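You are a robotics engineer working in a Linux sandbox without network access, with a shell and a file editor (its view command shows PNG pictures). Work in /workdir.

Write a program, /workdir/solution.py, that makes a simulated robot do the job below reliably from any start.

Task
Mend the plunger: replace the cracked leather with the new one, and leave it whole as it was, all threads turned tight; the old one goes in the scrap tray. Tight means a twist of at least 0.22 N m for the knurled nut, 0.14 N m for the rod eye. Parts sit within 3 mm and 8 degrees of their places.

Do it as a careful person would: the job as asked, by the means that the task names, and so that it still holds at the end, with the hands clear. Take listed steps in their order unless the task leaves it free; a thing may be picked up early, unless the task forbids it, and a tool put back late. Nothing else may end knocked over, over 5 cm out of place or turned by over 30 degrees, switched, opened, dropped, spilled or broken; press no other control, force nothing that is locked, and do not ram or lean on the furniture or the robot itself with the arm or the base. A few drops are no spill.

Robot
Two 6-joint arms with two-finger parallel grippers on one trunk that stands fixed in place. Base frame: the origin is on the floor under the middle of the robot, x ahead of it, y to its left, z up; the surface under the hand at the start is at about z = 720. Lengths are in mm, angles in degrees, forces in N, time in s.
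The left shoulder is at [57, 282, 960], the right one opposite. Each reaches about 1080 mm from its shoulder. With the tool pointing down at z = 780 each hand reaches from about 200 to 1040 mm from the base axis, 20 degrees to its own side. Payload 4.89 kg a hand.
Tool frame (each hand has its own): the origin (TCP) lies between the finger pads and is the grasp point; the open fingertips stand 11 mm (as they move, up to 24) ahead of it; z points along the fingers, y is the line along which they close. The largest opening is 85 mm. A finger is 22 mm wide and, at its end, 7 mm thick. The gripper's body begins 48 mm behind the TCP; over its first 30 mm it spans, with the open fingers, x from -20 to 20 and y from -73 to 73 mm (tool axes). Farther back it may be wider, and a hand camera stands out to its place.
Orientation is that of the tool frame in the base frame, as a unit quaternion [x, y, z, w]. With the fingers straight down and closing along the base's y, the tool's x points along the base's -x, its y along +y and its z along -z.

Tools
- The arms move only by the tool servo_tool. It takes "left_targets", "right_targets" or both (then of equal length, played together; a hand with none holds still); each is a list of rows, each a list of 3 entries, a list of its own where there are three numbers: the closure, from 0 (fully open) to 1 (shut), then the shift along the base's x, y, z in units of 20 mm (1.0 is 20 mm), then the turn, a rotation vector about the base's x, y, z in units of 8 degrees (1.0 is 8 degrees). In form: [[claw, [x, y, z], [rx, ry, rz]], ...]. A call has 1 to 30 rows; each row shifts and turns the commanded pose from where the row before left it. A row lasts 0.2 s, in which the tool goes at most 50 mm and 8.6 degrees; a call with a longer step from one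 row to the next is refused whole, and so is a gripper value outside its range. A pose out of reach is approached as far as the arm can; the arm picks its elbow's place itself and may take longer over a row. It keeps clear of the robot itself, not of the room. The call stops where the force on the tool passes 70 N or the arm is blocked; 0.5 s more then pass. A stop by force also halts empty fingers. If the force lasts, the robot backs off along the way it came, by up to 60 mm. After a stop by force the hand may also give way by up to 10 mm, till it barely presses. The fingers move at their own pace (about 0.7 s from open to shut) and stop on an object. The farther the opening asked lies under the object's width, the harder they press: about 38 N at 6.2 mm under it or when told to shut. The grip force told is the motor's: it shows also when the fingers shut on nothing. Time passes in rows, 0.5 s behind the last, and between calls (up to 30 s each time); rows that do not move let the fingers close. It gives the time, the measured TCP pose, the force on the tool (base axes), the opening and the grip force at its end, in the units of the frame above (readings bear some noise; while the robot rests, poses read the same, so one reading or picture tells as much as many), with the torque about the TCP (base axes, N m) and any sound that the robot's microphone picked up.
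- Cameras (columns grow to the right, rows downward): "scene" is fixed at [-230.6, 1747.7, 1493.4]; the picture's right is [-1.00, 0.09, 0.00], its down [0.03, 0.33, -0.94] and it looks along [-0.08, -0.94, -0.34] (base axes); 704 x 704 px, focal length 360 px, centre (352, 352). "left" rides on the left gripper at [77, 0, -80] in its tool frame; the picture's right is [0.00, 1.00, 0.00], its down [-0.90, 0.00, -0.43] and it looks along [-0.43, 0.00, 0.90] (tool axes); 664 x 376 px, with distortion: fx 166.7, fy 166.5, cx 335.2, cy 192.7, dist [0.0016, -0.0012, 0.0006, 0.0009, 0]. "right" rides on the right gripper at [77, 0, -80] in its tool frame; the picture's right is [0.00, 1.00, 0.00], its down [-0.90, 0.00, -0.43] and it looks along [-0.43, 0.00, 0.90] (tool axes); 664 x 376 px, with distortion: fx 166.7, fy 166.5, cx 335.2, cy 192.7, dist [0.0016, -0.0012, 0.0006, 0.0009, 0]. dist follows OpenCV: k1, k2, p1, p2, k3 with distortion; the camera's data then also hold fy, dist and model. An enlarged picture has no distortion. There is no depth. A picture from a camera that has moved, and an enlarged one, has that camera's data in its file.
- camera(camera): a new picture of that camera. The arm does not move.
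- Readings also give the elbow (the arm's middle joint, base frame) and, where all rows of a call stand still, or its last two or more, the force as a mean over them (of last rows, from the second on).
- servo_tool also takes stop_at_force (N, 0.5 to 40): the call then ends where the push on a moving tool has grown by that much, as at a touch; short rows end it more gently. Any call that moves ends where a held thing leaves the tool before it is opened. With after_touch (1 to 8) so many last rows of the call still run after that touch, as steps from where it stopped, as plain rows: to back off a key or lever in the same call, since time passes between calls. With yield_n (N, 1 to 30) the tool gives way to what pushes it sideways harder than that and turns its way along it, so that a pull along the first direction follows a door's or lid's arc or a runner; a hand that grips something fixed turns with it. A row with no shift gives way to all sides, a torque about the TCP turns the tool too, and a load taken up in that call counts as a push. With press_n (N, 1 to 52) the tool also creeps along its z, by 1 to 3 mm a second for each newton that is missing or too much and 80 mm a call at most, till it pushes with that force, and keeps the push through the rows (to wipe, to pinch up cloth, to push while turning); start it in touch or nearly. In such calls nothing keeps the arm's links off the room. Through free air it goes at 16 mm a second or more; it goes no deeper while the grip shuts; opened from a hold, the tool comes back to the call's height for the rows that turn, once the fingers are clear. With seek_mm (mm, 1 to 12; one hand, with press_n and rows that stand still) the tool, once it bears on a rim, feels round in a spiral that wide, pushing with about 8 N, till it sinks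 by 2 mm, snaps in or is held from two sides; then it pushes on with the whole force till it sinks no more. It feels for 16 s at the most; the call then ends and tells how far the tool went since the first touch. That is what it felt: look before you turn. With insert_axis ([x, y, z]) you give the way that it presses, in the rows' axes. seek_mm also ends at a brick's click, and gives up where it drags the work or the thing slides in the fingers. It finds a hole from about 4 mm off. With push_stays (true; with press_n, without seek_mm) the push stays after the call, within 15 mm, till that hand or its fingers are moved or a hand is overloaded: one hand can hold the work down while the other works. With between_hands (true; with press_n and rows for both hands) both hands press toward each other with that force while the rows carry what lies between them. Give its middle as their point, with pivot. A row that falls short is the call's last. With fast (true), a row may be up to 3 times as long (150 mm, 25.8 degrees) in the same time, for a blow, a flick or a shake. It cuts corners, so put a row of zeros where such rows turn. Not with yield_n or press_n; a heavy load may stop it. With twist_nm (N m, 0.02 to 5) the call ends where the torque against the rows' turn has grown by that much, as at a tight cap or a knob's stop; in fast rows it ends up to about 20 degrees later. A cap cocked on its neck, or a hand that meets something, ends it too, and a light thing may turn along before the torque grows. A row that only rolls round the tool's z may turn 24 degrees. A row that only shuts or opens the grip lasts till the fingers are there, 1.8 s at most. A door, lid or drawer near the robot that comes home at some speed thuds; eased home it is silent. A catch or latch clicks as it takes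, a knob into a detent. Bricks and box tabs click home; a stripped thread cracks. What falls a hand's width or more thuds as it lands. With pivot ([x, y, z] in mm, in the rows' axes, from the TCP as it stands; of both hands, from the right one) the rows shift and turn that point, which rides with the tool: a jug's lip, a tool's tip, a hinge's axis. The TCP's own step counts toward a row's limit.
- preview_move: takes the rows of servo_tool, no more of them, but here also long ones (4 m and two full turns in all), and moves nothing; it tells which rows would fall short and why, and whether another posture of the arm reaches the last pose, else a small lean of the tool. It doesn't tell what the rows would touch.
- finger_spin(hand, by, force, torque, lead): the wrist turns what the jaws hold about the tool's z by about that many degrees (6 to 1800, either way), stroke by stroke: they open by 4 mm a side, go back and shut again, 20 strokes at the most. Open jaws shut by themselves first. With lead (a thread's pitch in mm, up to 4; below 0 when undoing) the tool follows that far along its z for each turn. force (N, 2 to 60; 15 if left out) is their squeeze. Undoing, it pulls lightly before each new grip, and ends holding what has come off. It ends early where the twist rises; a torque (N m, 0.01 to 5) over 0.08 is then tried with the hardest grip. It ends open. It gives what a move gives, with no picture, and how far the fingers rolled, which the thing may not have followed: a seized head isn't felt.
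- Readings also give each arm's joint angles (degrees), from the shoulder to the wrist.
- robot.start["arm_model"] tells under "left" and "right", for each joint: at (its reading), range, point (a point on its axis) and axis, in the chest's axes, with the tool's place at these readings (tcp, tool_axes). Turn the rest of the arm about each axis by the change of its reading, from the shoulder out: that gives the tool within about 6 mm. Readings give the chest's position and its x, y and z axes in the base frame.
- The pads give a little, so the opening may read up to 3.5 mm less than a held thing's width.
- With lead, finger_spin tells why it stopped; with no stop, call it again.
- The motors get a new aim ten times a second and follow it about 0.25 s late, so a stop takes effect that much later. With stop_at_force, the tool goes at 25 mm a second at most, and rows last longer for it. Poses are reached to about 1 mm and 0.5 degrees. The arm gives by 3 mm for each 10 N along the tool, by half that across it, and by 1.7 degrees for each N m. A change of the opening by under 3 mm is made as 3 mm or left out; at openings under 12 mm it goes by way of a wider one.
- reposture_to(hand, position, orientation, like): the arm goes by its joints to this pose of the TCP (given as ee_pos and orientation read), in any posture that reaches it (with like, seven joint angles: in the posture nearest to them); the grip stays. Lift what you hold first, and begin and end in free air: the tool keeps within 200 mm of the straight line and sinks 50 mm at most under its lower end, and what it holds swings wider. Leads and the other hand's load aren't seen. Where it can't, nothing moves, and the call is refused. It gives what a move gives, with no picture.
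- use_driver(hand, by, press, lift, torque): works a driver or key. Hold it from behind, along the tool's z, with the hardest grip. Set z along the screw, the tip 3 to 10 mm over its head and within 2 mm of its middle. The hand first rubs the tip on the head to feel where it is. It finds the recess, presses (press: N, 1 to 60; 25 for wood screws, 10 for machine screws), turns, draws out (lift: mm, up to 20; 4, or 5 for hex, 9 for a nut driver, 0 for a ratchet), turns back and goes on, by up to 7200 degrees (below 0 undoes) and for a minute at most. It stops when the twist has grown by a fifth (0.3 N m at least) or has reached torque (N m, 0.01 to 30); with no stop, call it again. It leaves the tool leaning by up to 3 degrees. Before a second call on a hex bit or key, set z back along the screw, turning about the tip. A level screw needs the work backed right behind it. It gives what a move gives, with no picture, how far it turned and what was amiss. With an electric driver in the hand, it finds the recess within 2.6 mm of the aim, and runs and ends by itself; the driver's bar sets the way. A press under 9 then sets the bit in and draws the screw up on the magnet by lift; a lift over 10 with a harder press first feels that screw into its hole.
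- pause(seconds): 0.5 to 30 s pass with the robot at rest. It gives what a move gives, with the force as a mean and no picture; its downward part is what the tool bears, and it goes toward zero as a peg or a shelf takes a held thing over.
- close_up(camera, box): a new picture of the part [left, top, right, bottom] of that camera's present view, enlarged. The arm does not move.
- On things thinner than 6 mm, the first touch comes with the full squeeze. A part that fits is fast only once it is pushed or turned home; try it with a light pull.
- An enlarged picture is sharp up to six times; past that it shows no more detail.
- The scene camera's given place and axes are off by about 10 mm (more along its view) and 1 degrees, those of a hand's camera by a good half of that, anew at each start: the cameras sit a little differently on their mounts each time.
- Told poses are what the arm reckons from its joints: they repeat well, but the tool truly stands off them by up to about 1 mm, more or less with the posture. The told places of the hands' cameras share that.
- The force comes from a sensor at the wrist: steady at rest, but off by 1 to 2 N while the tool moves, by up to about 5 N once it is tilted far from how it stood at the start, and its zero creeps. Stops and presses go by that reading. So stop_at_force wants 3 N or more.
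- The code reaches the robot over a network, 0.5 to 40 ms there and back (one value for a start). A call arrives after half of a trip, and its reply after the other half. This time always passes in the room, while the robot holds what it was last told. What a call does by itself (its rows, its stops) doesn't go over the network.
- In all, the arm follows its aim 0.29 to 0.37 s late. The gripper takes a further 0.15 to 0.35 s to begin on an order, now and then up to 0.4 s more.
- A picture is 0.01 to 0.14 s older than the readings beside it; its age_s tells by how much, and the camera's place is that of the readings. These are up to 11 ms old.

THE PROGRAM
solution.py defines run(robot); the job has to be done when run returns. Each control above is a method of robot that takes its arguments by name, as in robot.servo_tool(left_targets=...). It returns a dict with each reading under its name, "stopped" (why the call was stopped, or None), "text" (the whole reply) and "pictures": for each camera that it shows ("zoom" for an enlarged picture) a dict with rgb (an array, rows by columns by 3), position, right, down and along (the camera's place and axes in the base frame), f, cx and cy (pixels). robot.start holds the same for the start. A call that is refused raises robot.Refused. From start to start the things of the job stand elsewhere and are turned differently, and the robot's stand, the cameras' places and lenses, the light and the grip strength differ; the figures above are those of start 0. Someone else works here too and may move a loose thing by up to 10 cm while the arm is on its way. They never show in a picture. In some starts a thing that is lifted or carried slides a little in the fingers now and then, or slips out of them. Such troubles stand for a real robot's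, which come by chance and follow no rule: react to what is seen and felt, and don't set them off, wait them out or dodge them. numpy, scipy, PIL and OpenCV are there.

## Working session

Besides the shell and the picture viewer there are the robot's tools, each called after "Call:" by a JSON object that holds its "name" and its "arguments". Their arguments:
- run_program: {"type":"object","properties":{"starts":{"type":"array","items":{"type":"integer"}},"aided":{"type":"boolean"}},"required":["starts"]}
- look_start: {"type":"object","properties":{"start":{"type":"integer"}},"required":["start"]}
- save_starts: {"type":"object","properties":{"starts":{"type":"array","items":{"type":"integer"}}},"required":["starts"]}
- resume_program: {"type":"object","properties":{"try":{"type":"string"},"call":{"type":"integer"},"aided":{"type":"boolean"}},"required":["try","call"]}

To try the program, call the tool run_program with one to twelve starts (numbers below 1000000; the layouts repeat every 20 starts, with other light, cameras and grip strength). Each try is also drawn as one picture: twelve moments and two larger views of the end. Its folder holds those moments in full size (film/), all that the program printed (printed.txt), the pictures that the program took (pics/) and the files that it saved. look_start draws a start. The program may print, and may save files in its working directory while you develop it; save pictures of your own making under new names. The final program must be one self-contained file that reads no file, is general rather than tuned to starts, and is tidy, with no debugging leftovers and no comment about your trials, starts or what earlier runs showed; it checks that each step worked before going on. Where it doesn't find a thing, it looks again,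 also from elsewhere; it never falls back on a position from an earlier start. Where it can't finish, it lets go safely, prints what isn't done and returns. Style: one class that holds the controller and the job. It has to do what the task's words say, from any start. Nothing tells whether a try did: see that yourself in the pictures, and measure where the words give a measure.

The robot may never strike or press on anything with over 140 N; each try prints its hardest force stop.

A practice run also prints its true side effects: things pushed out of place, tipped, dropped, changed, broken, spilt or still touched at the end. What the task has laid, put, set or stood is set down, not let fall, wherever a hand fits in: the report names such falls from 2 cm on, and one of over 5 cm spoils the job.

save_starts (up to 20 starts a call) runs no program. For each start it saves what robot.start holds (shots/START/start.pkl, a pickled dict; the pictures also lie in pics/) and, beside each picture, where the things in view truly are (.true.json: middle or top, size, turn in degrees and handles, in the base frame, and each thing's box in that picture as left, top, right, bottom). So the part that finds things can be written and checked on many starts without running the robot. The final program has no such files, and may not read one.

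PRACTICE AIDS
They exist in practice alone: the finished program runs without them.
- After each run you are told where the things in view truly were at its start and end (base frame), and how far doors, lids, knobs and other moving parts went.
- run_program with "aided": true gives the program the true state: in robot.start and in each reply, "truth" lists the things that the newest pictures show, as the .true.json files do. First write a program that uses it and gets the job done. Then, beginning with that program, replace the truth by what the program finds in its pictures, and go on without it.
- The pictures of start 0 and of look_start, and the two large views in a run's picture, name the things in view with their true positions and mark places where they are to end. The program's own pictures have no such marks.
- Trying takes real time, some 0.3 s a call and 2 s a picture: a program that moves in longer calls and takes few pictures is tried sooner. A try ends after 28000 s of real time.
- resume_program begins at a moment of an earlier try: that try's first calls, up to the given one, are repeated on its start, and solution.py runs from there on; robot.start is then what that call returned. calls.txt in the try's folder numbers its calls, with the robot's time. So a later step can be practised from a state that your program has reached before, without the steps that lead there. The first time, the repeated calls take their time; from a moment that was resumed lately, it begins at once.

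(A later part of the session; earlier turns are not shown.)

```bash
cd /workdir && cat dev/p3_job.py | sed -n 1,420p
```

```text
# ---------------------------------------------------------------- the job

BENCH_HEIGHT, BOARD_HEIGHT = 720.0, 10.0
ABOVE_LEATHER = (FOLLOWER, NUT, DISC, WEIGHT, EYE)
THREAD_TURNS = 6
BENCH, ROD = "bench", "rod"
REST = {"left": np.array([430.0, 330, 1150, 0, 0]), "right": np.array([430.0, -330, 1150, 0, 0])}
SPACE_RANGES = np.arange(272, 1092, 4), np.arange(-728, 732, 4), BENCH_HEIGHT + np.arange(-8, 292, 4)
TILTS = (0, 17, -17, 35, -35, 48, -44, 58, 68)
JAW_PLAY = 14
BLOCKED = 50.0
FAIR_FIT, SOUND_FIT, GOOD_FIT = 0.45, 0.55, 0.62


class PlungerJob:
    """The controller of both arms, which work in turn, and the steps of the job."""

    def __init__(self, robot):
        self.robot, self.state = robot, robot.start
        self.arms = [make_arm(side, robot.start) for side in ("right", "left")]
        self.bench = BENCH_HEIGHT
        self.things, self.tight = {}, set()
        self.hold = self.board = self.ring_heading = None
        self.zero = np.zeros(6)
        self.taken = np.zeros((0, 3))
        self.space = grid(*(steps[2::5] for steps in SPACE_RANGES))
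        self.empty = np.zeros(self.space.shape[:3], bool)
        for arm in self.arms:
            self.arm = arm
            self.note_empty(self.masked(make_view(robot.start["pictures"][arm.side], arm.mount)))

    # ------------------------------------------------------------ readings and moves

    def read(self, name):
        return np.array(self.state[f"{self.arm.side}_{name}"], float)

    def tool_axes(self):
        return Rotation.from_quat(self.read("orientation")).as_matrix()

    def pose(self):
        axes = self.tool_axes()
        rough = bearing_of(self.arm, self.read("joint angles"))
        bearing = rough + off_multiple(heading(axes[:, 1]) - 90 - rough, 360)
        return np.r_[self.read("ee_pos"), bearing, np.degrees(np.arctan2(axes[2, 0], -axes[2, 2]))]

    def load(self):
        """Force and torque on the tool, less what was read before the last grip."""
        return np.r_[self.read("ft_force"), self.read("moment")] - self.zero

    def room(self, way):
        """How far the wrist can still roll: anticlockwise from above if way is 1, clockwise if -1."""
        roll = self.read("joint angles")[-1] * np.sign(self.arm.axes[5, 2])
        return np.abs(self.arm.range[5]).min() - 7 - way * roll

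    def gripping(self, width):
        """Whether the fingers press on something of about this width."""
        return self.read("finger_force") > 2 and -7.5 < self.read("opening") - width < 5

    def send(self, steps, **options):
        """Play steps of (shift, turn) and tell whether they were stopped. A held part is kept track of."""
        rows = [[self.arm.claw, (step[:3] / 20).tolist(), (step[3:] / 8).tolist()] for step in np.array(steps, float)]
        for first in range(0, len(rows), 30):
            self.state = self.robot.servo_tool(**{self.arm.side + "_targets": rows[first:first + 30]}, **options)
            if self.hold:
                hold, thing, axes = self.hold, self.things[self.hold.name], self.tool_axes()
                thing.place, thing.axes = self.read("ee_pos") + axes @ hold.place, axes @ hold.axes
                if not self.gripping(hold.width):
                    self.hold = None
                    raise InterruptedError(f"the {hold.name} slipped out of the fingers")
            if self.state["stopped"]:
                return True
        return False

    def glide(self, goal, exact=False, retreat=True):
        """Go straight to a pose through free air, and back again if the way is barred."""
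        start = self.pose()
        change = goal - start
        count = int(max(np.linalg.norm(change[:3]) / (28 if self.hold else 45), np.linalg.norm(change[3:]) / 8)) + 1
        path = np.linspace(start, goal, count + 1)
        axes = np.concatenate([[self.tool_axes()], frames(path[1:])])
        turns = Rotation.from_matrix(axes[1:] @ axes[:-1].transpose(0, 2, 1)).as_rotvec(degrees=True)
        stopped = self.send(np.c_[np.diff(path[:, :3], axis=0), turns])
        miss = np.abs(self.pose() - goal).max()
        if stopped or miss > 6:
            self.arm.troubles.append(goal)
            if retreat:
                self.glide(start, retreat=False)
            raise InterruptedError(f"the {self.arm.side} hand did not get where it was sent")
        if exact and miss > 0.6:
            self.glide(goal)

    def travel(self, goal):
        """Go to a pose straight, or else by the least detour, upward and into easy reach, that is clear."""
        start, ways = self.pose(), []
        narrow, wide = sorted([self.read("opening"), self.hold.width if self.hold else 85 * (1 - self.arm.claw)])
        hub = REST[self.arm.side][:2] * [1, 0.4]
        for up, inward in sorted(product(range(0, 391, 30), (0, 100, 200)), key=lambda way: way[0] + 2.5 * way[1]):
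            corners = np.array([start, start, goal, goal])
            corners[1:3, 2] = np.maximum(corners[1:3, 2], min(start[2], goal[2]) + up)
            corners[1:3, :2] += inward * unit(hub - corners[1:3, :2])
            legs = zip(corners, corners[1:])
            path = np.vstack([np.linspace(p, q, int(np.abs(q - p).max() / 12) + 1) for p, q in legs])
            costs = self.crowding(self.arm, path, narrow, wide, carried=self.hold, margin=2)
            away = np.minimum(np.abs(path - start).max(1), np.abs(path - goal).max(1))
            ways.append((np.max(costs[away > 20], initial=0), up + 2.5 * inward, corners))
            if ways[-1][0] < 0.2:
                break
        crowded, _, corners = min(ways, key=lambda way: way[0] + 0.002 * way[1])
        if crowded >= BLOCKED:
            self.arm.troubles.append(goal)
            raise InterruptedError(f"the {self.arm.side} hand has no free way")
        for corner in corners[1:]:
            if np.abs(corner - self.pose()).max() > 2:
                self.glide(corner)

    def sink(self, depth, beyond=0.0, tight_at=np.inf, force=3.5):
        """Go down by feel, slowly at the end and where it is tight; tell whether something was touched."""
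        marks, end = [0.0], max(depth, 0) + beyond
        while marks[-1] < end:
            marks.append(marks[-1] + (1.5 if depth - marks[-1] < 9 else 2 if abs(tight_at - marks[-1]) < 9 else 5))
        steps = np.diff(np.minimum(marks, end))
        return self.send([[0, 0, -step, 0, 0, 0] for step in steps], stop_at_force=force)

    def rise(self, height):
        """Go up by feel."""
        count = int(height / 5) + 1
        if height > 1 and self.send([[0, 0, height / count, 0, 0, 0]] * count, stop_at_force=12):
            raise InterruptedError("something holds the hand down")

    def roll(self, degrees, lead=0.0, pace=23.5, still=0, **options):
        """Turn about the vertical, rising by lead for each turn anticlockwise; tell whether it was stopped."""
        count = int(abs(degrees) / pace) + 1
        step = np.array([0, 0, lead / 360, 0, 0, 1]) * degrees / count
        return self.send([step] * count + [np.zeros(6)] * still, **options)

    def open_to(self, opening):
        self.hold, self.arm.claw = None, float(np.clip(1 - opening / 85, 0, 1))
        self.send([np.zeros(6)])

    def grip(self, thing, width):
        """Shut the fingers on a thing that lies between them; on a soft one less hard, as it squashes."""
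        self.zero += self.load()
        self.open_to(width - thing.kind.squeeze)
        if not self.gripping(width):
            self.open_to(width + JAW_PLAY)
            raise InterruptedError(f"the fingers missed the {thing.name}")
        self.hold = self.in_tool(thing, self.read("ee_pos"), self.tool_axes(), width)
        self.hold.place[1] -= middle(self.hold)[1]

    @staticmethod
    def in_tool(thing, tcp, axes, width):
        """A thing as a hand in this pose holds it."""
        hold = body(thing.name, (thing.place - tcp) @ axes, axes.T @ thing.axes)
        hold.width = width
        return hold

    def use(self, arm):
        """Make this the working arm, with the other at rest and the plunger measured by its camera."""
        if arm is not self.arm:
            self.travel(REST[self.arm.side])
            self.arm = arm
            if arm.rod is not None:
                self.adopt(arm.rod)
        if arm.rod is None:
            self.calibrate()

    # ------------------------------------------------------------ room to move

    def obstacles(self, arm, skip):
        """Points on known things, on whatever else stands on the bench, and on the resting arm."""
        solid = np.logical_and.accumulate(~self.empty, axis=2)
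        front_edge = int(np.median(self.empty[:, :, 0].argmax(0)))
        solid[:front_edge + 3] = False
        for thing in self.things.values():
            solid[apart(self.space[:, :, 0], thing.place) < thing.kind.size + 25] = False
        inner = np.all([np.roll(solid, step, axis) for step in (-1, 1) for axis in range(3)], axis=0)
        points = [self.space[solid & ~inner & (self.space[..., 2] > self.bench + 10)], self.taken]
        points += [surface(thing) for thing in self.others(skip)]
        if self.board is not None:
            top = self.board + grid(*[np.arange(-70, 71, 7)] * 2, [0]).reshape(-1, 3)
            top = top[apart(top, self.board) < 72]
            points.append(top[apart(top, self.things[skip].place) > 42] if skip else top)
        other = self.arms[arm is self.arms[0]]
        rest = REST[other.side]
        spine = np.vstack([postures(other, rest[None])[1][0], rest[:3] + np.outer([30, 80], UP)])
        points.append((spine[:, None] + 65 * unit(grid(*[(-1, 0, 1)] * 3).reshape(-1, 3))).reshape(-1, 3))
        return np.vstack(points)

    def crowding(self, arm, poses, narrow, wide, skip=None, carried=None, margin=1):
        """For each pose: 0 with room all round, more near things or past trouble, BLOCKED or more if it is barred."""
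        tree = cKDTree(self.obstacles(arm, carried.name if carried else skip))
        spare, links = postures(arm, poses)
        boxes, costs = hand_boxes(narrow, wide), np.full(len(poses), np.inf)
        wanted = margin * np.array([room for _, _, room in boxes] + [25, 12])
        off_trunk = (poses[:, 0] > 310) & np.all((apart(links, np.zeros(2)) > 270) | (links[..., 2] > 1100), axis=1)
        for k in np.flatnonzero((spare > 4) & off_trunk):
            tcp, axes = poses[k, :3], frames(poses[k])
            near = np.vstack([tree.data[tree.query_ball_point(tcp - 50 * axes[:, 2], 150)] - tcp, [[0, 0, 999]]]) @ axes
            folded = np.c_[near[:, 0], np.abs(near[:, 1]), near[:, 2]]
            gaps = [min(box_gaps(folded, low, high), (box_corners(low, high) @ axes[2]).min() + tcp[2] - self.bench)
                    for low, high, _ in boxes]
            gaps += [tree.query(links[k], distance_upper_bound=100)[0].min() - 50, np.inf]
            if carried:
                skin = carried.kind.skin
                gaps[-1] = box_gaps((near - carried.place) @ carried.axes, skin.min(0), skin.max(0))
            costs[k] = (np.maximum(1 - np.array(gaps) / wanted, 0) ** 2).sum() + BLOCKED * (min(gaps) < 0.3)
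        for pose in arm.troubles:
            costs += 1.5 * np.all(np.abs(poses - pose) < (40, 40, 80, 20, 8), axis=1)
        return costs + 0.3 * np.maximum(1 - spare / 20, 0) ** 2

    def free_spot(self, name):
        """A place on the bench near the stand, with room round it."""
        stand = self.things[STAND].place
        spots = stand + grid(np.arange(-280, 41, 20), np.arange(-280, 281, 20), [0]).reshape(-1, 3)
        points = self.obstacles(self.arm, name)
        room = cKDTree(points[points[:, 2] < self.bench + 200, :2]).query(spots[:, :2])[0]
        return spots[np.argmin(apart(spots, stand) + 0.4 * spots[:, 0] + 8 * np.maximum(85 - room, 0))]

    # ------------------------------------------------------------ seeing

    def masked(self, view):
        """Mark the fingers and what they hold in a view."""
        tcp, axes, opening = self.read("ee_pos"), self.tool_axes(), float(self.read("opening"))
        for (low, high, _), ahead in zip(hand_boxes(opening, opening), (2, 4, 18)):
            corners = box_corners(np.subtract(low, 2), np.add(high, (2, 2, ahead)))
            for side in (-1, 1):
                hide(view, corners * [1, side, 1] @ axes.T + tcp)
        if self.hold:
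            hide(view, surface(self.things[self.hold.name]))
        return view

    def note_empty(self, view):
        """Take the bench's tone from a view. Where wood shows, the space before it is empty."""
        self.arm.wood = wood_tone(view, self.space[:, :, 0])
        pixels = project(view, self.space.reshape(-1, self.space.shape[2], 3))
        wood = (sample(bare_wood(view, self.arm.wood), pixels) > 0) & shown(view, pixels)
        self.empty |= wood.reshape(self.empty.shape) & seen_from_above(view, self.space)

    def overview(self):
        side = self.arm.side
        view = self.masked(make_view(self.robot.camera(camera=side)["pictures"][side], self.arm.mount))
        self.note_empty(view)
        return view

    def close_up(self, group, margin):
        """An enlarged picture of some bodies, or None if they are not in view."""
        arm, axes = self.arm, self.tool_axes()
        camera = SimpleNamespace(told_eye=self.read("ee_pos") + axes @ arm.camera_place,
                                 told_axes=axes @ arm.camera_axes, lens=arm.lens, mount=arm.mount)
        pixels = project(camera, np.vstack([surface(thing) for thing in group]))
        size, centre = np.array(arm.shape[::-1]), np.median(pixels, axis=0)
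        if np.any(centre < 5) or np.any(centre > size - 5):
            return None
        margin *= pixels_per_mm(camera, middle(group[0]))
        box = np.clip([pixels.min(0) - margin, pixels.max(0) + margin], 0, size)
        reply = self.robot.close_up(camera=arm.side, box=[int(edge) for edge in box.ravel()])
        return make_view(reply["pictures"]["zoom"], arm.mount)

    def look_at(self, target, elevation, distance, bearing):
        """Aim the camera at a point from about this bearing; tell whether it could be brought there."""
        poses = grid([0], [0], [0], bearing + np.arange(-180, 181, 20), [elevation - 65]).reshape(-1, 5)
        poses[:, :3] = target - frames(poses) @ (self.arm.camera_place + distance * self.arm.camera_axes[:, 2])
        costs = self.crowding(self.arm, poses, 85, 85) + 0.01 * np.abs(poses[:, 3] - bearing)
        if costs.min() >= BLOCKED:
            return False
        self.arm.claw = 0.0
        try:
            self.travel(poses[costs.argmin()])
        except InterruptedError:
            return False
        return True

    def around_rod(self, thing, within=6.0):
        stand = self.things.get(STAND)
        return (stand is not None and thing.kind.seat > 0 and apart(thing.place, stand.place) < within
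                and thing.place[2] > stand.place[2] + 45)

    def lies_on(self, name, place):
        """Whether a place is over the stand's base or the tray."""
        thing = self.things.get(name)
        return thing is not None and np.all(np.abs((place - thing.place) @ thing.axes)[:2] < thing.kind.skin.max(0)[:2])

    def resting(self, name, spot, ways):
        """A thing at a spot in each of these attitudes, on whatever may be under it there."""
        floors = [self.bench]
        if KINDS[name].seat:
            floors = [self.bench + 24 * self.lies_on(STAND, spot) + 4 * self.lies_on(TRAY, spot)]
        if name == NEW or self.board is not None and apart(spot, self.board) < 70:
            floors.append(self.bench + BOARD_HEIGHT)
        return [laid(name, axes, np.r_[spot[:2], floor]) for floor in floors for axes in ways]

    def others(self, name):
        return [thing for thing in self.things.values() if thing.name != name]

    def match(self, views, guess, reach):
        """Fit a guess to the views and tell how well it suits them."""
        others = self.others(guess.name)
        if self.around_rod(guess):
            share = fit(views, [guess], ON_ROD, reach, others) * self.around_rod(guess, 5.0)
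        else:
            share = fit(views, [guess], SLIDING, reach, others)
            if guess.kind.seat and 0.25 < share < GOOD_FIT:
                leaning = body(guess.name, guess.place, guess.axes)
                better = fit(views, [leaning], LOOSE, 4, others) - 0.15
                if better > share and lowest(leaning) > self.bench - 4:
                    guess.place, guess.axes, share = leaning.place, leaning.axes, better
        return share * (colour_match(views[-1], guess, others, self.arm.wood) > 0.02)

    def best_guess(self, guesses, reach, earlier=()):
        """Photograph the place of some guesses and give the one that suits it, if any does."""
        view = self.close_up(guesses, reach + 4)
        if view is None:
            return None
        views = [*earlier, self.masked(view)]
        for guess in guesses:
            guess.view, guess.score = view, self.match(views, guess, reach) - 0.06 * (slant(guess.axes) > 12)
        best = max(guesses, key=lambda guess: guess.score)
        return best if best.score > FAIR_FIT else None

    @staticmethod
    def attitudes(name):
        """The ways in which a thing may have come to rest."""
        part = KINDS[name]
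        ways = [turn(UP, yaw) for yaw in range(0, part.period or 1, 10)]
        return ways + [turn(UP, yaw) @ fallen for fallen, period in part.fallen for yaw in range(0, period or 1, 24)]

    def see_again(self, name):
        """Look for a thing at its last place, or anywhere along the rod, from where the hand is."""
        known, part = self.things.get(name), KINDS[name]
        if known and self.around_rod(known, 70):
            self.check_stand()
            heights = np.arange(part.seat, KINDS[STAND].height, THREAD_TURNS * part.pitch or 12)
            ways = [turn(UP, heading(known.axes[:, 0]) + yaw) for yaw in range(0, part.period or 1, 30)]
            stand = self.things[STAND].place
            found = self.best_guess([body(name, stand + UP * z, axes) for z in heights for axes in ways], 7)
            return found if found and found.score > SOUND_FIT else None
        if known and lowest(known) < self.bench + 40:
            found = self.best_guess(self.resting(name, middle(known), [squared(known.axes)]), 10)
            if found and found.score > SOUND_FIT and apart(middle(found), middle(known)) < 6:
                return found
        return None

    def search(self, name, ruled_out=()):
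        """Look for a thing by its colour on the bench in view, first near its last place; give the best match."""
        view, best = self.overview(), None
        plane = grid(*SPACE_RANGES[:2], [self.bench + min(KINDS[name].height / 2, 20)])[:, :, 0]
        bench = cv2.morphologyEx(np.uint8(self.empty[:, :, 0]), cv2.MORPH_CLOSE, np.ones((9, 9)))
        odds = np.kron(bench, np.ones((5, 5))) * seen_from_above(view, plane)
        if name in self.things:
            odds /= 1 + (apart(plane, self.things[name].place) / 200) ** 2
        for place in ruled_out:
            odds[apart(plane, place) < 30] = 0
        for spot in islice(coloured_spots(view, name, self.arm.wood, plane, odds, self.others(name)), 4):
            found = self.best_guess(self.resting(name, spot, self.attitudes(name)), 20)
            if found and (best is None or found.score > best.score):
                best = found
            if best and best.score > GOOD_FIT:
                break
        return best

    def confirm(self, found):
        """Look at a newly found part from near by, as one picture can deceive."""
        if not found.kind.seat:
            return found
        aside = 90 if apart(self.pose(), found.place) < 150 else 0
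        if not self.look_at(middle(found), 60, 240, off_multiple(self.pose()[3] + aside, 180)):
            return None
        self.overview()
        guesses = self.resting(found.name, middle(found), [found.axes, *self.attitudes(found.name)])
        return self.best_guess(guesses, 12, [found.view])

    def adopt(self, found):
        """Take a thing's place as known. What is on the rod goes with the stand."""
        if found.name == STAND and STAND in self.things:
            group = self.plunger()
            return move_rigidly(group, found.place - group[0].place, found.axes @ group[0].axes.T)
        if self.around_rod(found):
            seat = self.things[STAND].place + UP * found.kind.seat
            found.place = seat if found.place[2] < seat[2] + 4 else np.r_[seat[:2], found.place[2]]
            found.axes = turn(UP, heading(found.axes[:, 0]))
        on_board = found.name == NEW and abs(lowest(found) - self.bench - BOARD_HEIGHT) < 3
        if on_board and (self.board is None or apart(found.place, self.board) > 55):
            self.board = np.r_[found.place[:2], self.bench + BOARD_HEIGHT]
        self.things[found.name] = found

    def plunger(self):
        """The stand and the parts that rest on it."""
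        loose = self.others(self.hold and self.hold.name)
        return [self.things[STAND], *filter(self.around_rod, loose)]

    def viewpoints(self, name):
        """Bring the camera to one view after another: of a thing's last place, then of the whole bench."""
        known, views = self.things.get(name), []
        if known and self.around_rod(known, 70):
            target = self.things[STAND].place + 95 * UP
            views += [(target, 42, 250, bearing) for bearing in (0, 100, -100)]
        if known:
            target = np.r_[known.place[:2], self.bench]
            views += [(target, 60, 260, 0), (target, 70, 440, 0), (target, 60, 300, 120), (target, 60, 300, -120)]
        else:
            yield
        views += [(np.array([x, y, self.bench]), 70, 440, 0) for y in (0, -280, 280) for x in (720, 520)]
        for view in views:
            if self.look_at(*view):
                yield

    def find(self, name):
        """Look for a thing till it is seen, with the other hand too."""
        found = name in self.things and not self.around_rod(self.things[name], 70) and self.see_again(name)
        if found:
            return self.adopt(found)
        for arm in sorted(self.arms, key=lambda arm: arm is not self.arm):
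            if arm is not self.arm and STAND in self.things:
                self.use(arm)
            ruled_out = []
            for _ in self.viewpoints(name):
                found = self.see_again(name)
                if not found and (seen := self.search(name, ruled_out)):
                    ruled_out.append(middle(seen))
```

```bash
cd /workdir && cat dev/p3_job.py | sed -n 420,900p
```

```text
                    ruled_out.append(middle(seen))
                    found = self.confirm(seen)
                if found:
                    return self.adopt(found)
        raise RuntimeError(f"the {name} is nowhere to be seen")

    def calibrate(self):
        """Find the plunger's place and the camera's seat on the hand together, from several sides."""
        group, views = self.plunger(), []
        for view in ((68, 330, 0), (60, 240, 110), (85, 260, -110), (42, 250, 0)):
            if self.look_at(group[0].place + 95 * UP, *view):
                self.overview()
                views.append(self.masked(self.close_up(group, 20)))
        share = fit(views, group, UPRIGHT, 20, mount_play=MOUNT_PLAY)
        crosswise = [body(thing.name, thing.place, turn(UP, 90) @ thing.axes) for thing in group]
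        if fit(views, crosswise, SLIDING, 3) > share:
            move_rigidly(group, np.zeros(3), turn(UP, 90))
        for reach in (10, 3):
            share = fit(views, group, UPRIGHT, reach, mount_play=MOUNT_PLAY)
        if len(views) < 3 or share < FAIR_FIT:
            self.arm.mount[:] = 0
            raise InterruptedError("the plunger could not be measured")
        if abs(group[0].place[2] - self.bench) < 4:
            move_rigidly(group, UP * (self.bench - group[0].place[2]), np.eye(3))
            fit(views, group, SLIDING, 3, mount_play=MOUNT_PLAY)
        self.bench = group[0].place[2]
        self.arm.rod = body(STAND, group[0].place, group[0].axes)

    def check_stand(self):
        """Make sure that the stand is still where it was measured."""
        found = self.see_again(STAND) or self.search(STAND)
        if found and found.score > GOOD_FIT and apart(found.place, self.things[STAND].place) > 3.5:
            self.adopt(found)
            for arm in self.arms:
                arm.rod = None

    def check_tray(self):
        """See where the tray is now."""
        found = self.see_again(TRAY) or self.search(TRAY)
        if not found:
            raise InterruptedError("the tray is not where it was seen")
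        self.adopt(found)

    # ------------------------------------------------------------ choosing grips

    @staticmethod
    def grasp(thing, bearing, tilt):
        """The pose that grips a thing at this bearing and tilt, and the width between the fingers."""
        part, foot, axis = thing.kind, thing.place, thing.axes[:, 2]
        axes = frames(np.array([0, 0, 0, bearing, tilt]))
        if axis @ axes[:, 2] > 0:
            foot, axis = foot + axis * part.height, -axis
        across, _, along = axis @ axes
        if along > -0.3 or part.period and axis @ thing.axes[:, 2] < 0:
            tips = middle(thing) + 8 * axes[:, 2]
        else:
            aside = 7 * np.clip(2 * across, -1, 1)
            tips = foot + axis * (part.grip + (11 - abs(aside)) * abs(across)) + aside * axes[:, 0]
        tips[2] = max(tips[2], lowest(thing) + 2 + 11 * abs(axes[2, 0]))
        x, y, z = ((surface(thing) - tips) @ axes).T
        between = y[(np.abs(x) < 12) & (z < 1)]
        width = np.ptp(between) if len(between) else 0
        return np.r_[tips - fingertip(width) * axes[:, 2], bearing, tilt], width

    def descent(self, arm, poses, top, width, name):
        """The worst crowding for a hand that comes down from a height to each of these poses."""
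        above = np.c_[poses[:, :2], np.broadcast_to(top, len(poses)), poses[:, 3:]]
        return self.crowding(arm, np.vstack([poses, above]), width, width + JAW_PLAY, name).reshape(2, -1).max(0)

    def clear_height(self, place):
        """The height that fingertips or a carried part must keep at a place to be clear of all parts."""
        near_rod = apart(place, self.things[STAND].place) < 50
        return self.bench + (KINDS[STAND].height + 10 if near_rod else KINDS[EYE].height)

    def destination(self, name, goal):
        """Where the foot of a part first comes to rest."""
        if goal == ROD:
            return self.things[STAND].place + UP * (KINDS[name].seat + THREAD_TURNS * KINDS[name].pitch)
        return self.things[TRAY].place + 4 * UP if goal == TRAY else self.free_spot(name)

    @staticmethod
    def releases(hold, tilt, spot, bearings):
        """Poses that rest a held part squarely on a spot, at about this tilt."""
        axis = frames(np.array([0, 0, 0, 0, tilt])) @ hold.axes[:, 2]
        if abs(axis[1]) < 0.3:
            tilt -= off_multiple(np.degrees(np.arctan2(axis[0], axis[2])), 90)
        axes = frames(np.array([0, 0, 0, 0, tilt]))
        level = body(hold.name, axes @ hold.place, axes @ hold.axes)
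        foot = np.r_[middle(level)[:2], lowest(level)]
        return np.array([[*(spot - turn(UP, bearing) @ foot), bearing, tilt] for bearing in bearings])

    def best_release(self, arm, hold, tilt, goal, spot, bearing):
        """The best pose in which to set a held part down, and its cost. One left lying needs room to be stood up."""
        bearings, screwed = np.arange(-240, 241, 15), goal == ROD and hold.kind.pitch
        if screwed and hold.kind.period:
            ring = heading(frames(np.array([0, 0, 0, 0, tilt])) @ hold.axes[:, 0])
            bearings = self.ring_heading - ring + np.arange(-540, 541, hold.kind.period)
        poses = self.releases(hold, tilt, spot, bearings)
        top = poses[:, 2] + self.clear_height(spot) + 15 - spot[2]
        costs = np.max([self.descent(arm, poses + [0, 0, 3, -turned, 0], top, hold.width, hold.name)
                        for turned in ((0, 90) if screwed else (0,))], axis=0)
        costs += 0.0006 * np.abs(bearings - bearing)
        axes = frames(poses) @ hold.axes[:, 2]
        if abs(axes[0, 2]) < 0.5:
            next_grips = np.array([[*(spot + 30 * UP), heading(axis), 58] for axis in axes])
            costs += np.minimum(self.crowding(arm, next_grips, hold.width, hold.width + JAW_PLAY, hold.name), 1)
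        return costs.min(), poses[costs.argmin()]

    @staticmethod
    def grips(thing, screwed):
        """Yield ways to move a part: the moves still to come, bearings, and the tilts to take and to leave it at."""
        part, axis, lean = thing.kind, thing.axes[:, 2], slant(thing.axes)
        if abs(off_multiple(lean, 180)) < 12:
            bearings = heading(thing.axes[:, 0]) + 90 + np.arange(-540, 541, part.period or 15)
            for tilt in TILTS[:1 if screwed else 7]:
                overturned = part.sided and lean > 90
                yield overturned * (1 + (tilt == 0)), bearings, tilt, tilt - overturned * 90 * np.sign(tilt)
            return
        for tilt, side, last_lean in product(TILTS, (1, -1), (0, 90, 180)):
            to_come = last_lean // 90 if part.sided else last_lean == 90
            yield to_come, heading(side * axis) + np.array([-360, 0, 360]), tilt, tilt + side * (last_lean - lean)
        for tilt, skew in product(TILTS[:5], (30, 60, 90, 120, 150)):
            yield 1.3 + 0.3 * (skew != 90), heading(axis) + skew + np.arange(-540, 541, 180), tilt, tilt

    def plan(self, name, goal):
        """The best arm and grip with which to take a part to its goal, or None."""
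        thing, spot, best = self.things[name], self.destination(name, goal), SimpleNamespace(cost=BLOCKED)
        unscrewing = bool(thing.kind.pitch and self.around_rod(thing))
        grips = sorted(self.grips(thing, unscrewing or thing.kind.pitch and goal == ROD), key=lambda grip: grip[0])
        for (to_come, bearings, tilt, end), arm in product(grips, self.arms):
            cost = 3 * to_come + 0.004 * max(abs(tilt), abs(end)) + 0.6 * (arm is not self.arm)
            if cost > best.cost or not min(TILTS) <= end <= max(TILTS) or to_come and goal == ROD:
                continue
            bearings = bearings[np.abs(bearings) < 250]
            poses, widths = map(np.array, zip(*(self.grasp(thing, bearing, tilt) for bearing in bearings)))
            costs = cost + self.descent(arm, poses, self.hover_height(thing) + 20, widths.max(), name)
            costs += 0.0006 * np.abs(bearings - self.pose()[3] * (arm is self.arm)) + 0.001 * bearings * unscrewing
            k = costs.argmin()
            if costs[k] < best.cost and 8 < widths[k] < 70:
                hold = self.in_tool(thing, poses[k, :3], frames(poses[k]), widths[k])
                cost = costs[k] + self.best_release(arm, hold, end, goal, spot, bearings[k])[0]
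                if cost < best.cost:
                    best = SimpleNamespace(cost=cost, arm=arm, bearing=bearings[k], tilt=tilt, end=end)
        return best if best.cost < BLOCKED else None

    # ------------------------------------------------------------ threads

    def comes_free(self):
        """Pull lightly at the held part; tell whether it follows."""
        self.send([[0, 0, 4, 0, 0, 0]] + [np.zeros(6)] * 3)
        free = self.load()[2] > -3.5
        if not free:
            self.send([[0, 0, -4, 0, 0, 0]])
        return free

    def regrip(self, way, turns, slack):
        """Let go of a part that is this many turns up its thread, roll back and grip it again.

        The jaws may meet the eye's ring up to slack degrees askew and turn it on; that is given.
        """
        thing, width = self.things[self.hold.name], self.hold.width
        part, back, gained = thing.kind, self.room(-way), 0.0
        if part.period:
            whole = (back + slack) // part.period * part.period
            back, gained = min(back, whole), max(whole - back, 0)
        goal = self.pose()[3] - way * back
        thing.place = self.things[STAND].place + UP * (part.seat + part.pitch * np.clip(turns, 0, THREAD_TURNS))
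        thing.axes = turn(UP, goal + 90 if part.period else 0)
        self.open_to(max(width + JAW_PLAY, 42))
        self.roll(goal - self.pose()[3])
        self.glide(self.grasp(thing, goal, 0)[0] + [0, 0, 1.5 * (way < 0), 0, 0])
        self.grip(thing, width)
        return gained

    def unscrew(self):
        """Turn the held part up its thread till it comes free."""
        thing = self.things[self.hold.name]
        turns = (thing.place[2] - self.bench - thing.kind.seat) / thing.kind.pitch
        self.tight.discard(thing.name)
        for _ in range(2 * THREAD_TURNS):
            if turns > THREAD_TURNS - 0.5 and self.comes_free():
                return
            if self.room(1) < 20:
                turns += self.regrip(1, turns, 25) / 360
            stroke = self.room(1)
            if self.roll(stroke, thing.kind.pitch, twist_nm=1.2):
                raise InterruptedError(f"the {thing.name} will not turn")
            turns += stroke / 360
        raise InterruptedError(f"the {thing.name} does not come off its thread")

    def start_thread(self):
        """Press the held part on its thread and turn till a pull shows that it has caught; give the turn."""
        for _ in range(3):
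            thing, stroke = self.things[self.hold.name], min(90, self.room(-1))
            for depth in (2.5, 1, 1, 1):
                self.send([[0, 0, -depth, 0, 0, 0]])
                if self.load()[2] > 3:
                    break
            pivot = (thing.place - self.read("ee_pos")).tolist()
            cocked = self.roll(-stroke, thing.kind.pitch, pace=8, pivot=pivot, twist_nm=0.25)
            self.send([[0, 0, 2.5, 0, 0, 0]])
            if not cocked and not self.comes_free():
                return stroke
            if cocked or self.room(-1) < 30:
                break
            self.sink(4, 6)
        raise InterruptedError(f"the {self.hold.name} does not catch on its thread")

    def screw_down(self):
        """Run the held part down its thread and turn it tight."""
        name, part = self.hold.name, self.hold.kind
        left = 360 * THREAD_TURNS - self.start_thread()
        left -= self.regrip(-1, left / 360, 25)
        while left > -540:
            if self.room(-1) < 20:
                left -= self.regrip(-1, left / 360, 25 if left > 90 else 0)
            before = self.pose()[3]
            if left > 60:
                snug = self.roll(-min(self.room(-1), left - 45), part.pitch, twist_nm=0.2)
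            else:
                snug = self.roll(-min(self.room(-1), 75), part.pitch, pace=3, twist_nm=0.1)
            tight = snug and self.tighten()
            left -= before - self.pose()[3]
            if tight and left > 270:
                raise InterruptedError(f"the {name} jams before it is home")
            if tight:
                return self.tight.add(name)
        raise InterruptedError(f"the {name} does not get tight")

    def tighten(self):
        """Turn on in small steps, reading the twist at rest; tell whether the thread is well past tight.

        It ends at the thread's stop, or 30 degrees after it got tight, as the fingers may slide at the stop.
        """
        needed, twists, past_tight = self.hold.kind.twist, [0.0, 0.0], 0
        while self.room(-1) > 2 and len(twists) < 50:
            self.roll(-3 if twists[-1] < needed and not past_tight else -1.5, still=2)
            twists.append(self.load()[5])
            steady = np.median(twists[-3:])
            past_tight += past_tight > 0 or steady > 1.3 * needed
            if past_tight > 20 or twists[-1] > 2.4 * needed and steady > needed:
                print(f"The {self.hold.name} has taken a twist of {max(twists):.2f} N m.")
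                return True
            if not past_tight and len(twists) > 6 and max(twists[-4:]) < 0.4 * needed:
                break
        return False

    # ------------------------------------------------------------ taking and putting

    def hover_height(self, thing):
        """The height of the TCP from which the hand comes down on a thing."""
        return max(surface(thing)[:, 2].max(), self.clear_height(thing.place) - 10) + 45

    def take(self, name, plan):
        """Grip a part, free it from its thread and lift it clear."""
        self.use(plan.arm)
        thing = self.things[name]
        pose, width = self.grasp(thing, plan.bearing, plan.tilt)
        level = self.hover_height(thing)
        self.arm.claw = float(1 - (width + JAW_PLAY) / 85)
        self.travel(np.r_[pose[:2], level, pose[3:]])
        was = middle(thing)
        if self.around_rod(thing):
            self.check_stand()
        else:
            thing = self.best_guess(self.resting(name, was, [thing.axes]), 10, [thing.view])
        if thing is None or apart(middle(thing), was) > 15:
            raise InterruptedError(f"the {name} is not where it was seen")
        self.adopt(thing)
        pose, width = self.grasp(thing, plan.bearing, plan.tilt)
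        self.glide(np.r_[pose[:2], level - 8, pose[3:]], exact=True)
        if self.sink(self.pose()[2] - pose[2]):
            raise InterruptedError(f"the fingers met something beside the {name}")
        self.grip(thing, width)
        if self.around_rod(thing) and thing.kind.pitch:
            self.unscrew()
        self.lift()

    def lift(self):
        """Raise the held part off the rod, or off what it rests on."""
        thing = self.things[self.hold.name]
        self.rise(self.clear_height(thing.place) - lowest(thing) if self.around_rod(thing) else 12)

    def put(self, goal, tilt):
        """Carry the held part to its goal, lower it till it rests, screw it down if need be and let go."""
        name = self.hold.name
        spot = self.destination(name, goal)
        crowded, pose = self.best_release(self.arm, self.hold, tilt, goal, spot, self.pose()[3])
        if crowded >= BLOCKED:
            raise InterruptedError(f"there is no room to set the {name} down")
        above = np.array([0, 0, self.clear_height(spot) + 15 - spot[2], 0, 0])
        self.travel(pose + above)
        if goal == ROD:
            self.check_stand()
        elif goal == TRAY:
            self.check_tray()
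        spot = spot if goal == BENCH else self.destination(name, goal)
        pose = self.releases(self.hold, tilt, spot, [pose[3]])[0]
        if apart(pose, self.pose()) > 15:
            self.travel(pose + above)
        self.glide(pose + above - [0, 0, 4, 0, 0], exact=True)
        self.lower(spot, goal == ROD)
        if goal == ROD and KINDS[name].pitch:
            self.screw_down()
        self.release()

    def lower(self, spot, on_rod):
        """Lower the held part till it rests at a spot's height."""
        thing = self.things[self.hold.name]
        tip = self.bench + KINDS[STAND].height - 3 if on_rod else np.inf
        for _ in range(8):
            if not self.sink(lowest(thing) - spot[2], 12, tight_at=lowest(thing) - tip):
                continue
            if lowest(thing) < spot[2] + 12:
                return
            if not on_rod:
                self.taken = np.vstack([self.taken, spot])
                break
            if not self.ease_past(4 if lowest(thing) > tip - 3 else 3):
                self.arm.rod = None
                break
        raise InterruptedError(f"the {thing.name} does not go down to its place")

    def ease_past(self, widest):
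        """Where the held part catches on the rod, bear on it and stir in growing circles; tell whether it got by."""
        caught = self.pose()
        self.send([[0, 0, -3, 0, 0, 0], np.zeros(6)])
        for radius in range(1, widest + 1):
            circle = [radius * turn(UP, bearing)[:, 0] for bearing in range(0, 361, 30)]
            shifts = np.diff([np.zeros(3), *circle, np.zeros(3)], axis=0)
            if self.send(np.c_[shifts, 0 * shifts], stop_at_force=12):
                self.send([[*(caught - self.pose())[:2], 0, 0, 0, 0]])
                return True
            if self.pose()[2] < caught[2] - 1.5:
                return True
        return False

    def release(self):
        """Open the fingers and draw the hand up clear."""
        thing = self.things[self.hold.name]
        self.open_to(self.hold.width + JAW_PLAY)
        self.rise(self.hover_height(thing) - self.pose()[2])

    def let_go(self):
        """After trouble: set down what is still held, and bring the open hand up clear."""
        if not self.hold:
            self.open_to(max(self.read("opening"), 42))
            return self.rise(self.clear_height(self.pose()) + 45 - self.pose()[2])
        thing = self.things[self.hold.name]
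        if thing.kind.pitch and self.around_rod(thing) and not self.comes_free():
            return self.release()
        try:
            self.lift()
            self.put(BENCH, self.pose()[4])
        finally:
            if self.hold:
                self.sink(lowest(thing) - self.bench, 10)
                self.release()

    def is_at(self, thing, goal):
        if goal == ROD:
            seated = self.around_rod(thing) and thing.place[2] < self.bench + thing.kind.seat + 1
            return seated and (thing.name in self.tight or not thing.kind.pitch)
        if goal == TRAY:
            return self.lies_on(TRAY, middle(thing)) and lowest(thing) < self.bench + 10
        return slant(thing.axes) < 12 and apart(thing.place, self.things[STAND].place) > 100

    def persist(self, step, *arguments):
        """Repeat a step till it tells that its aim is reached."""
        for arm in self.arms:
            arm.troubles = []
        for _ in range(10):
            try:
                if step(*arguments):
                    return
            except (InterruptedError, self.robot.Refused) as trouble:
                print(f"Trying again: {trouble}.")
                self.arm.troubles.append(self.pose())
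                try:
                    self.let_go()
                except (InterruptedError, self.robot.Refused) as trouble:
                    print(f"Then {trouble}.")
        raise RuntimeError("it has been tried too often")

    def bring(self, name, goal):
        """Look where a part is; tell whether that is its goal, and if not, move it there or toward it."""
        self.use(self.arm)
        if goal == TRAY:
            self.find(TRAY)
        self.find(name)
        thing = self.things[name]
        if self.is_at(thing, goal):
            return True
        if name == EYE and self.ring_heading is None:
            self.ring_heading = heading(thing.axes[:, 0])
        for _ in chain([None], self.viewpoints(name)):
            self.overview()
            for aim in (goal, BENCH) if slant(thing.axes) < 12 or goal == TRAY else (BENCH,):
                plan = self.plan(name, aim)
                if plan:
                    self.take(name, plan)
                    self.put(aim, plan.end)
                    return False
        raise RuntimeError(f"no hand can get at the {name}")

    # ------------------------------------------------------------ the whole

    def survey(self):
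        """Rest one arm, and find the plunger, the tray and the new leather."""
        self.arm = self.arms[1]
        self.travel(REST[self.arm.side])
        self.find(STAND)
        stand = self.things[STAND]
        for name in (OLD, *ABOVE_LEATHER):
            self.things[name] = body(name, stand.place + UP * KINDS[name].seat, stand.axes)
        self.calibrate()
        self.look_at(stand.place, 68, 440, 0)
        self.find(TRAY)
        self.find(NEW)
        return True

    def mend(self):
        steps = [(name, BENCH) for name in reversed(ABOVE_LEATHER)] + [(OLD, TRAY)]
        steps += [(name, ROD) for name in (NEW, *ABOVE_LEATHER)] + [(OLD, TRAY)]
        try:
            self.persist(self.survey)
            while steps:
                self.persist(self.bring, *steps[0])
                steps.pop(0)
            print("The plunger is mended, and the old leather lies in the scrap tray.")
        except RuntimeError as reason:
            print(f"Giving up: {reason}. Not done:", "; ".join(f"{name} to the {goal}" for name, goal in steps))
        try:
            self.travel(REST[self.arm.side])
        except (InterruptedError, self.robot.Refused) as trouble:
            print(f"The hand stays where it is: {trouble}.")


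def run(robot):
    PlungerJob(robot).mend()
```

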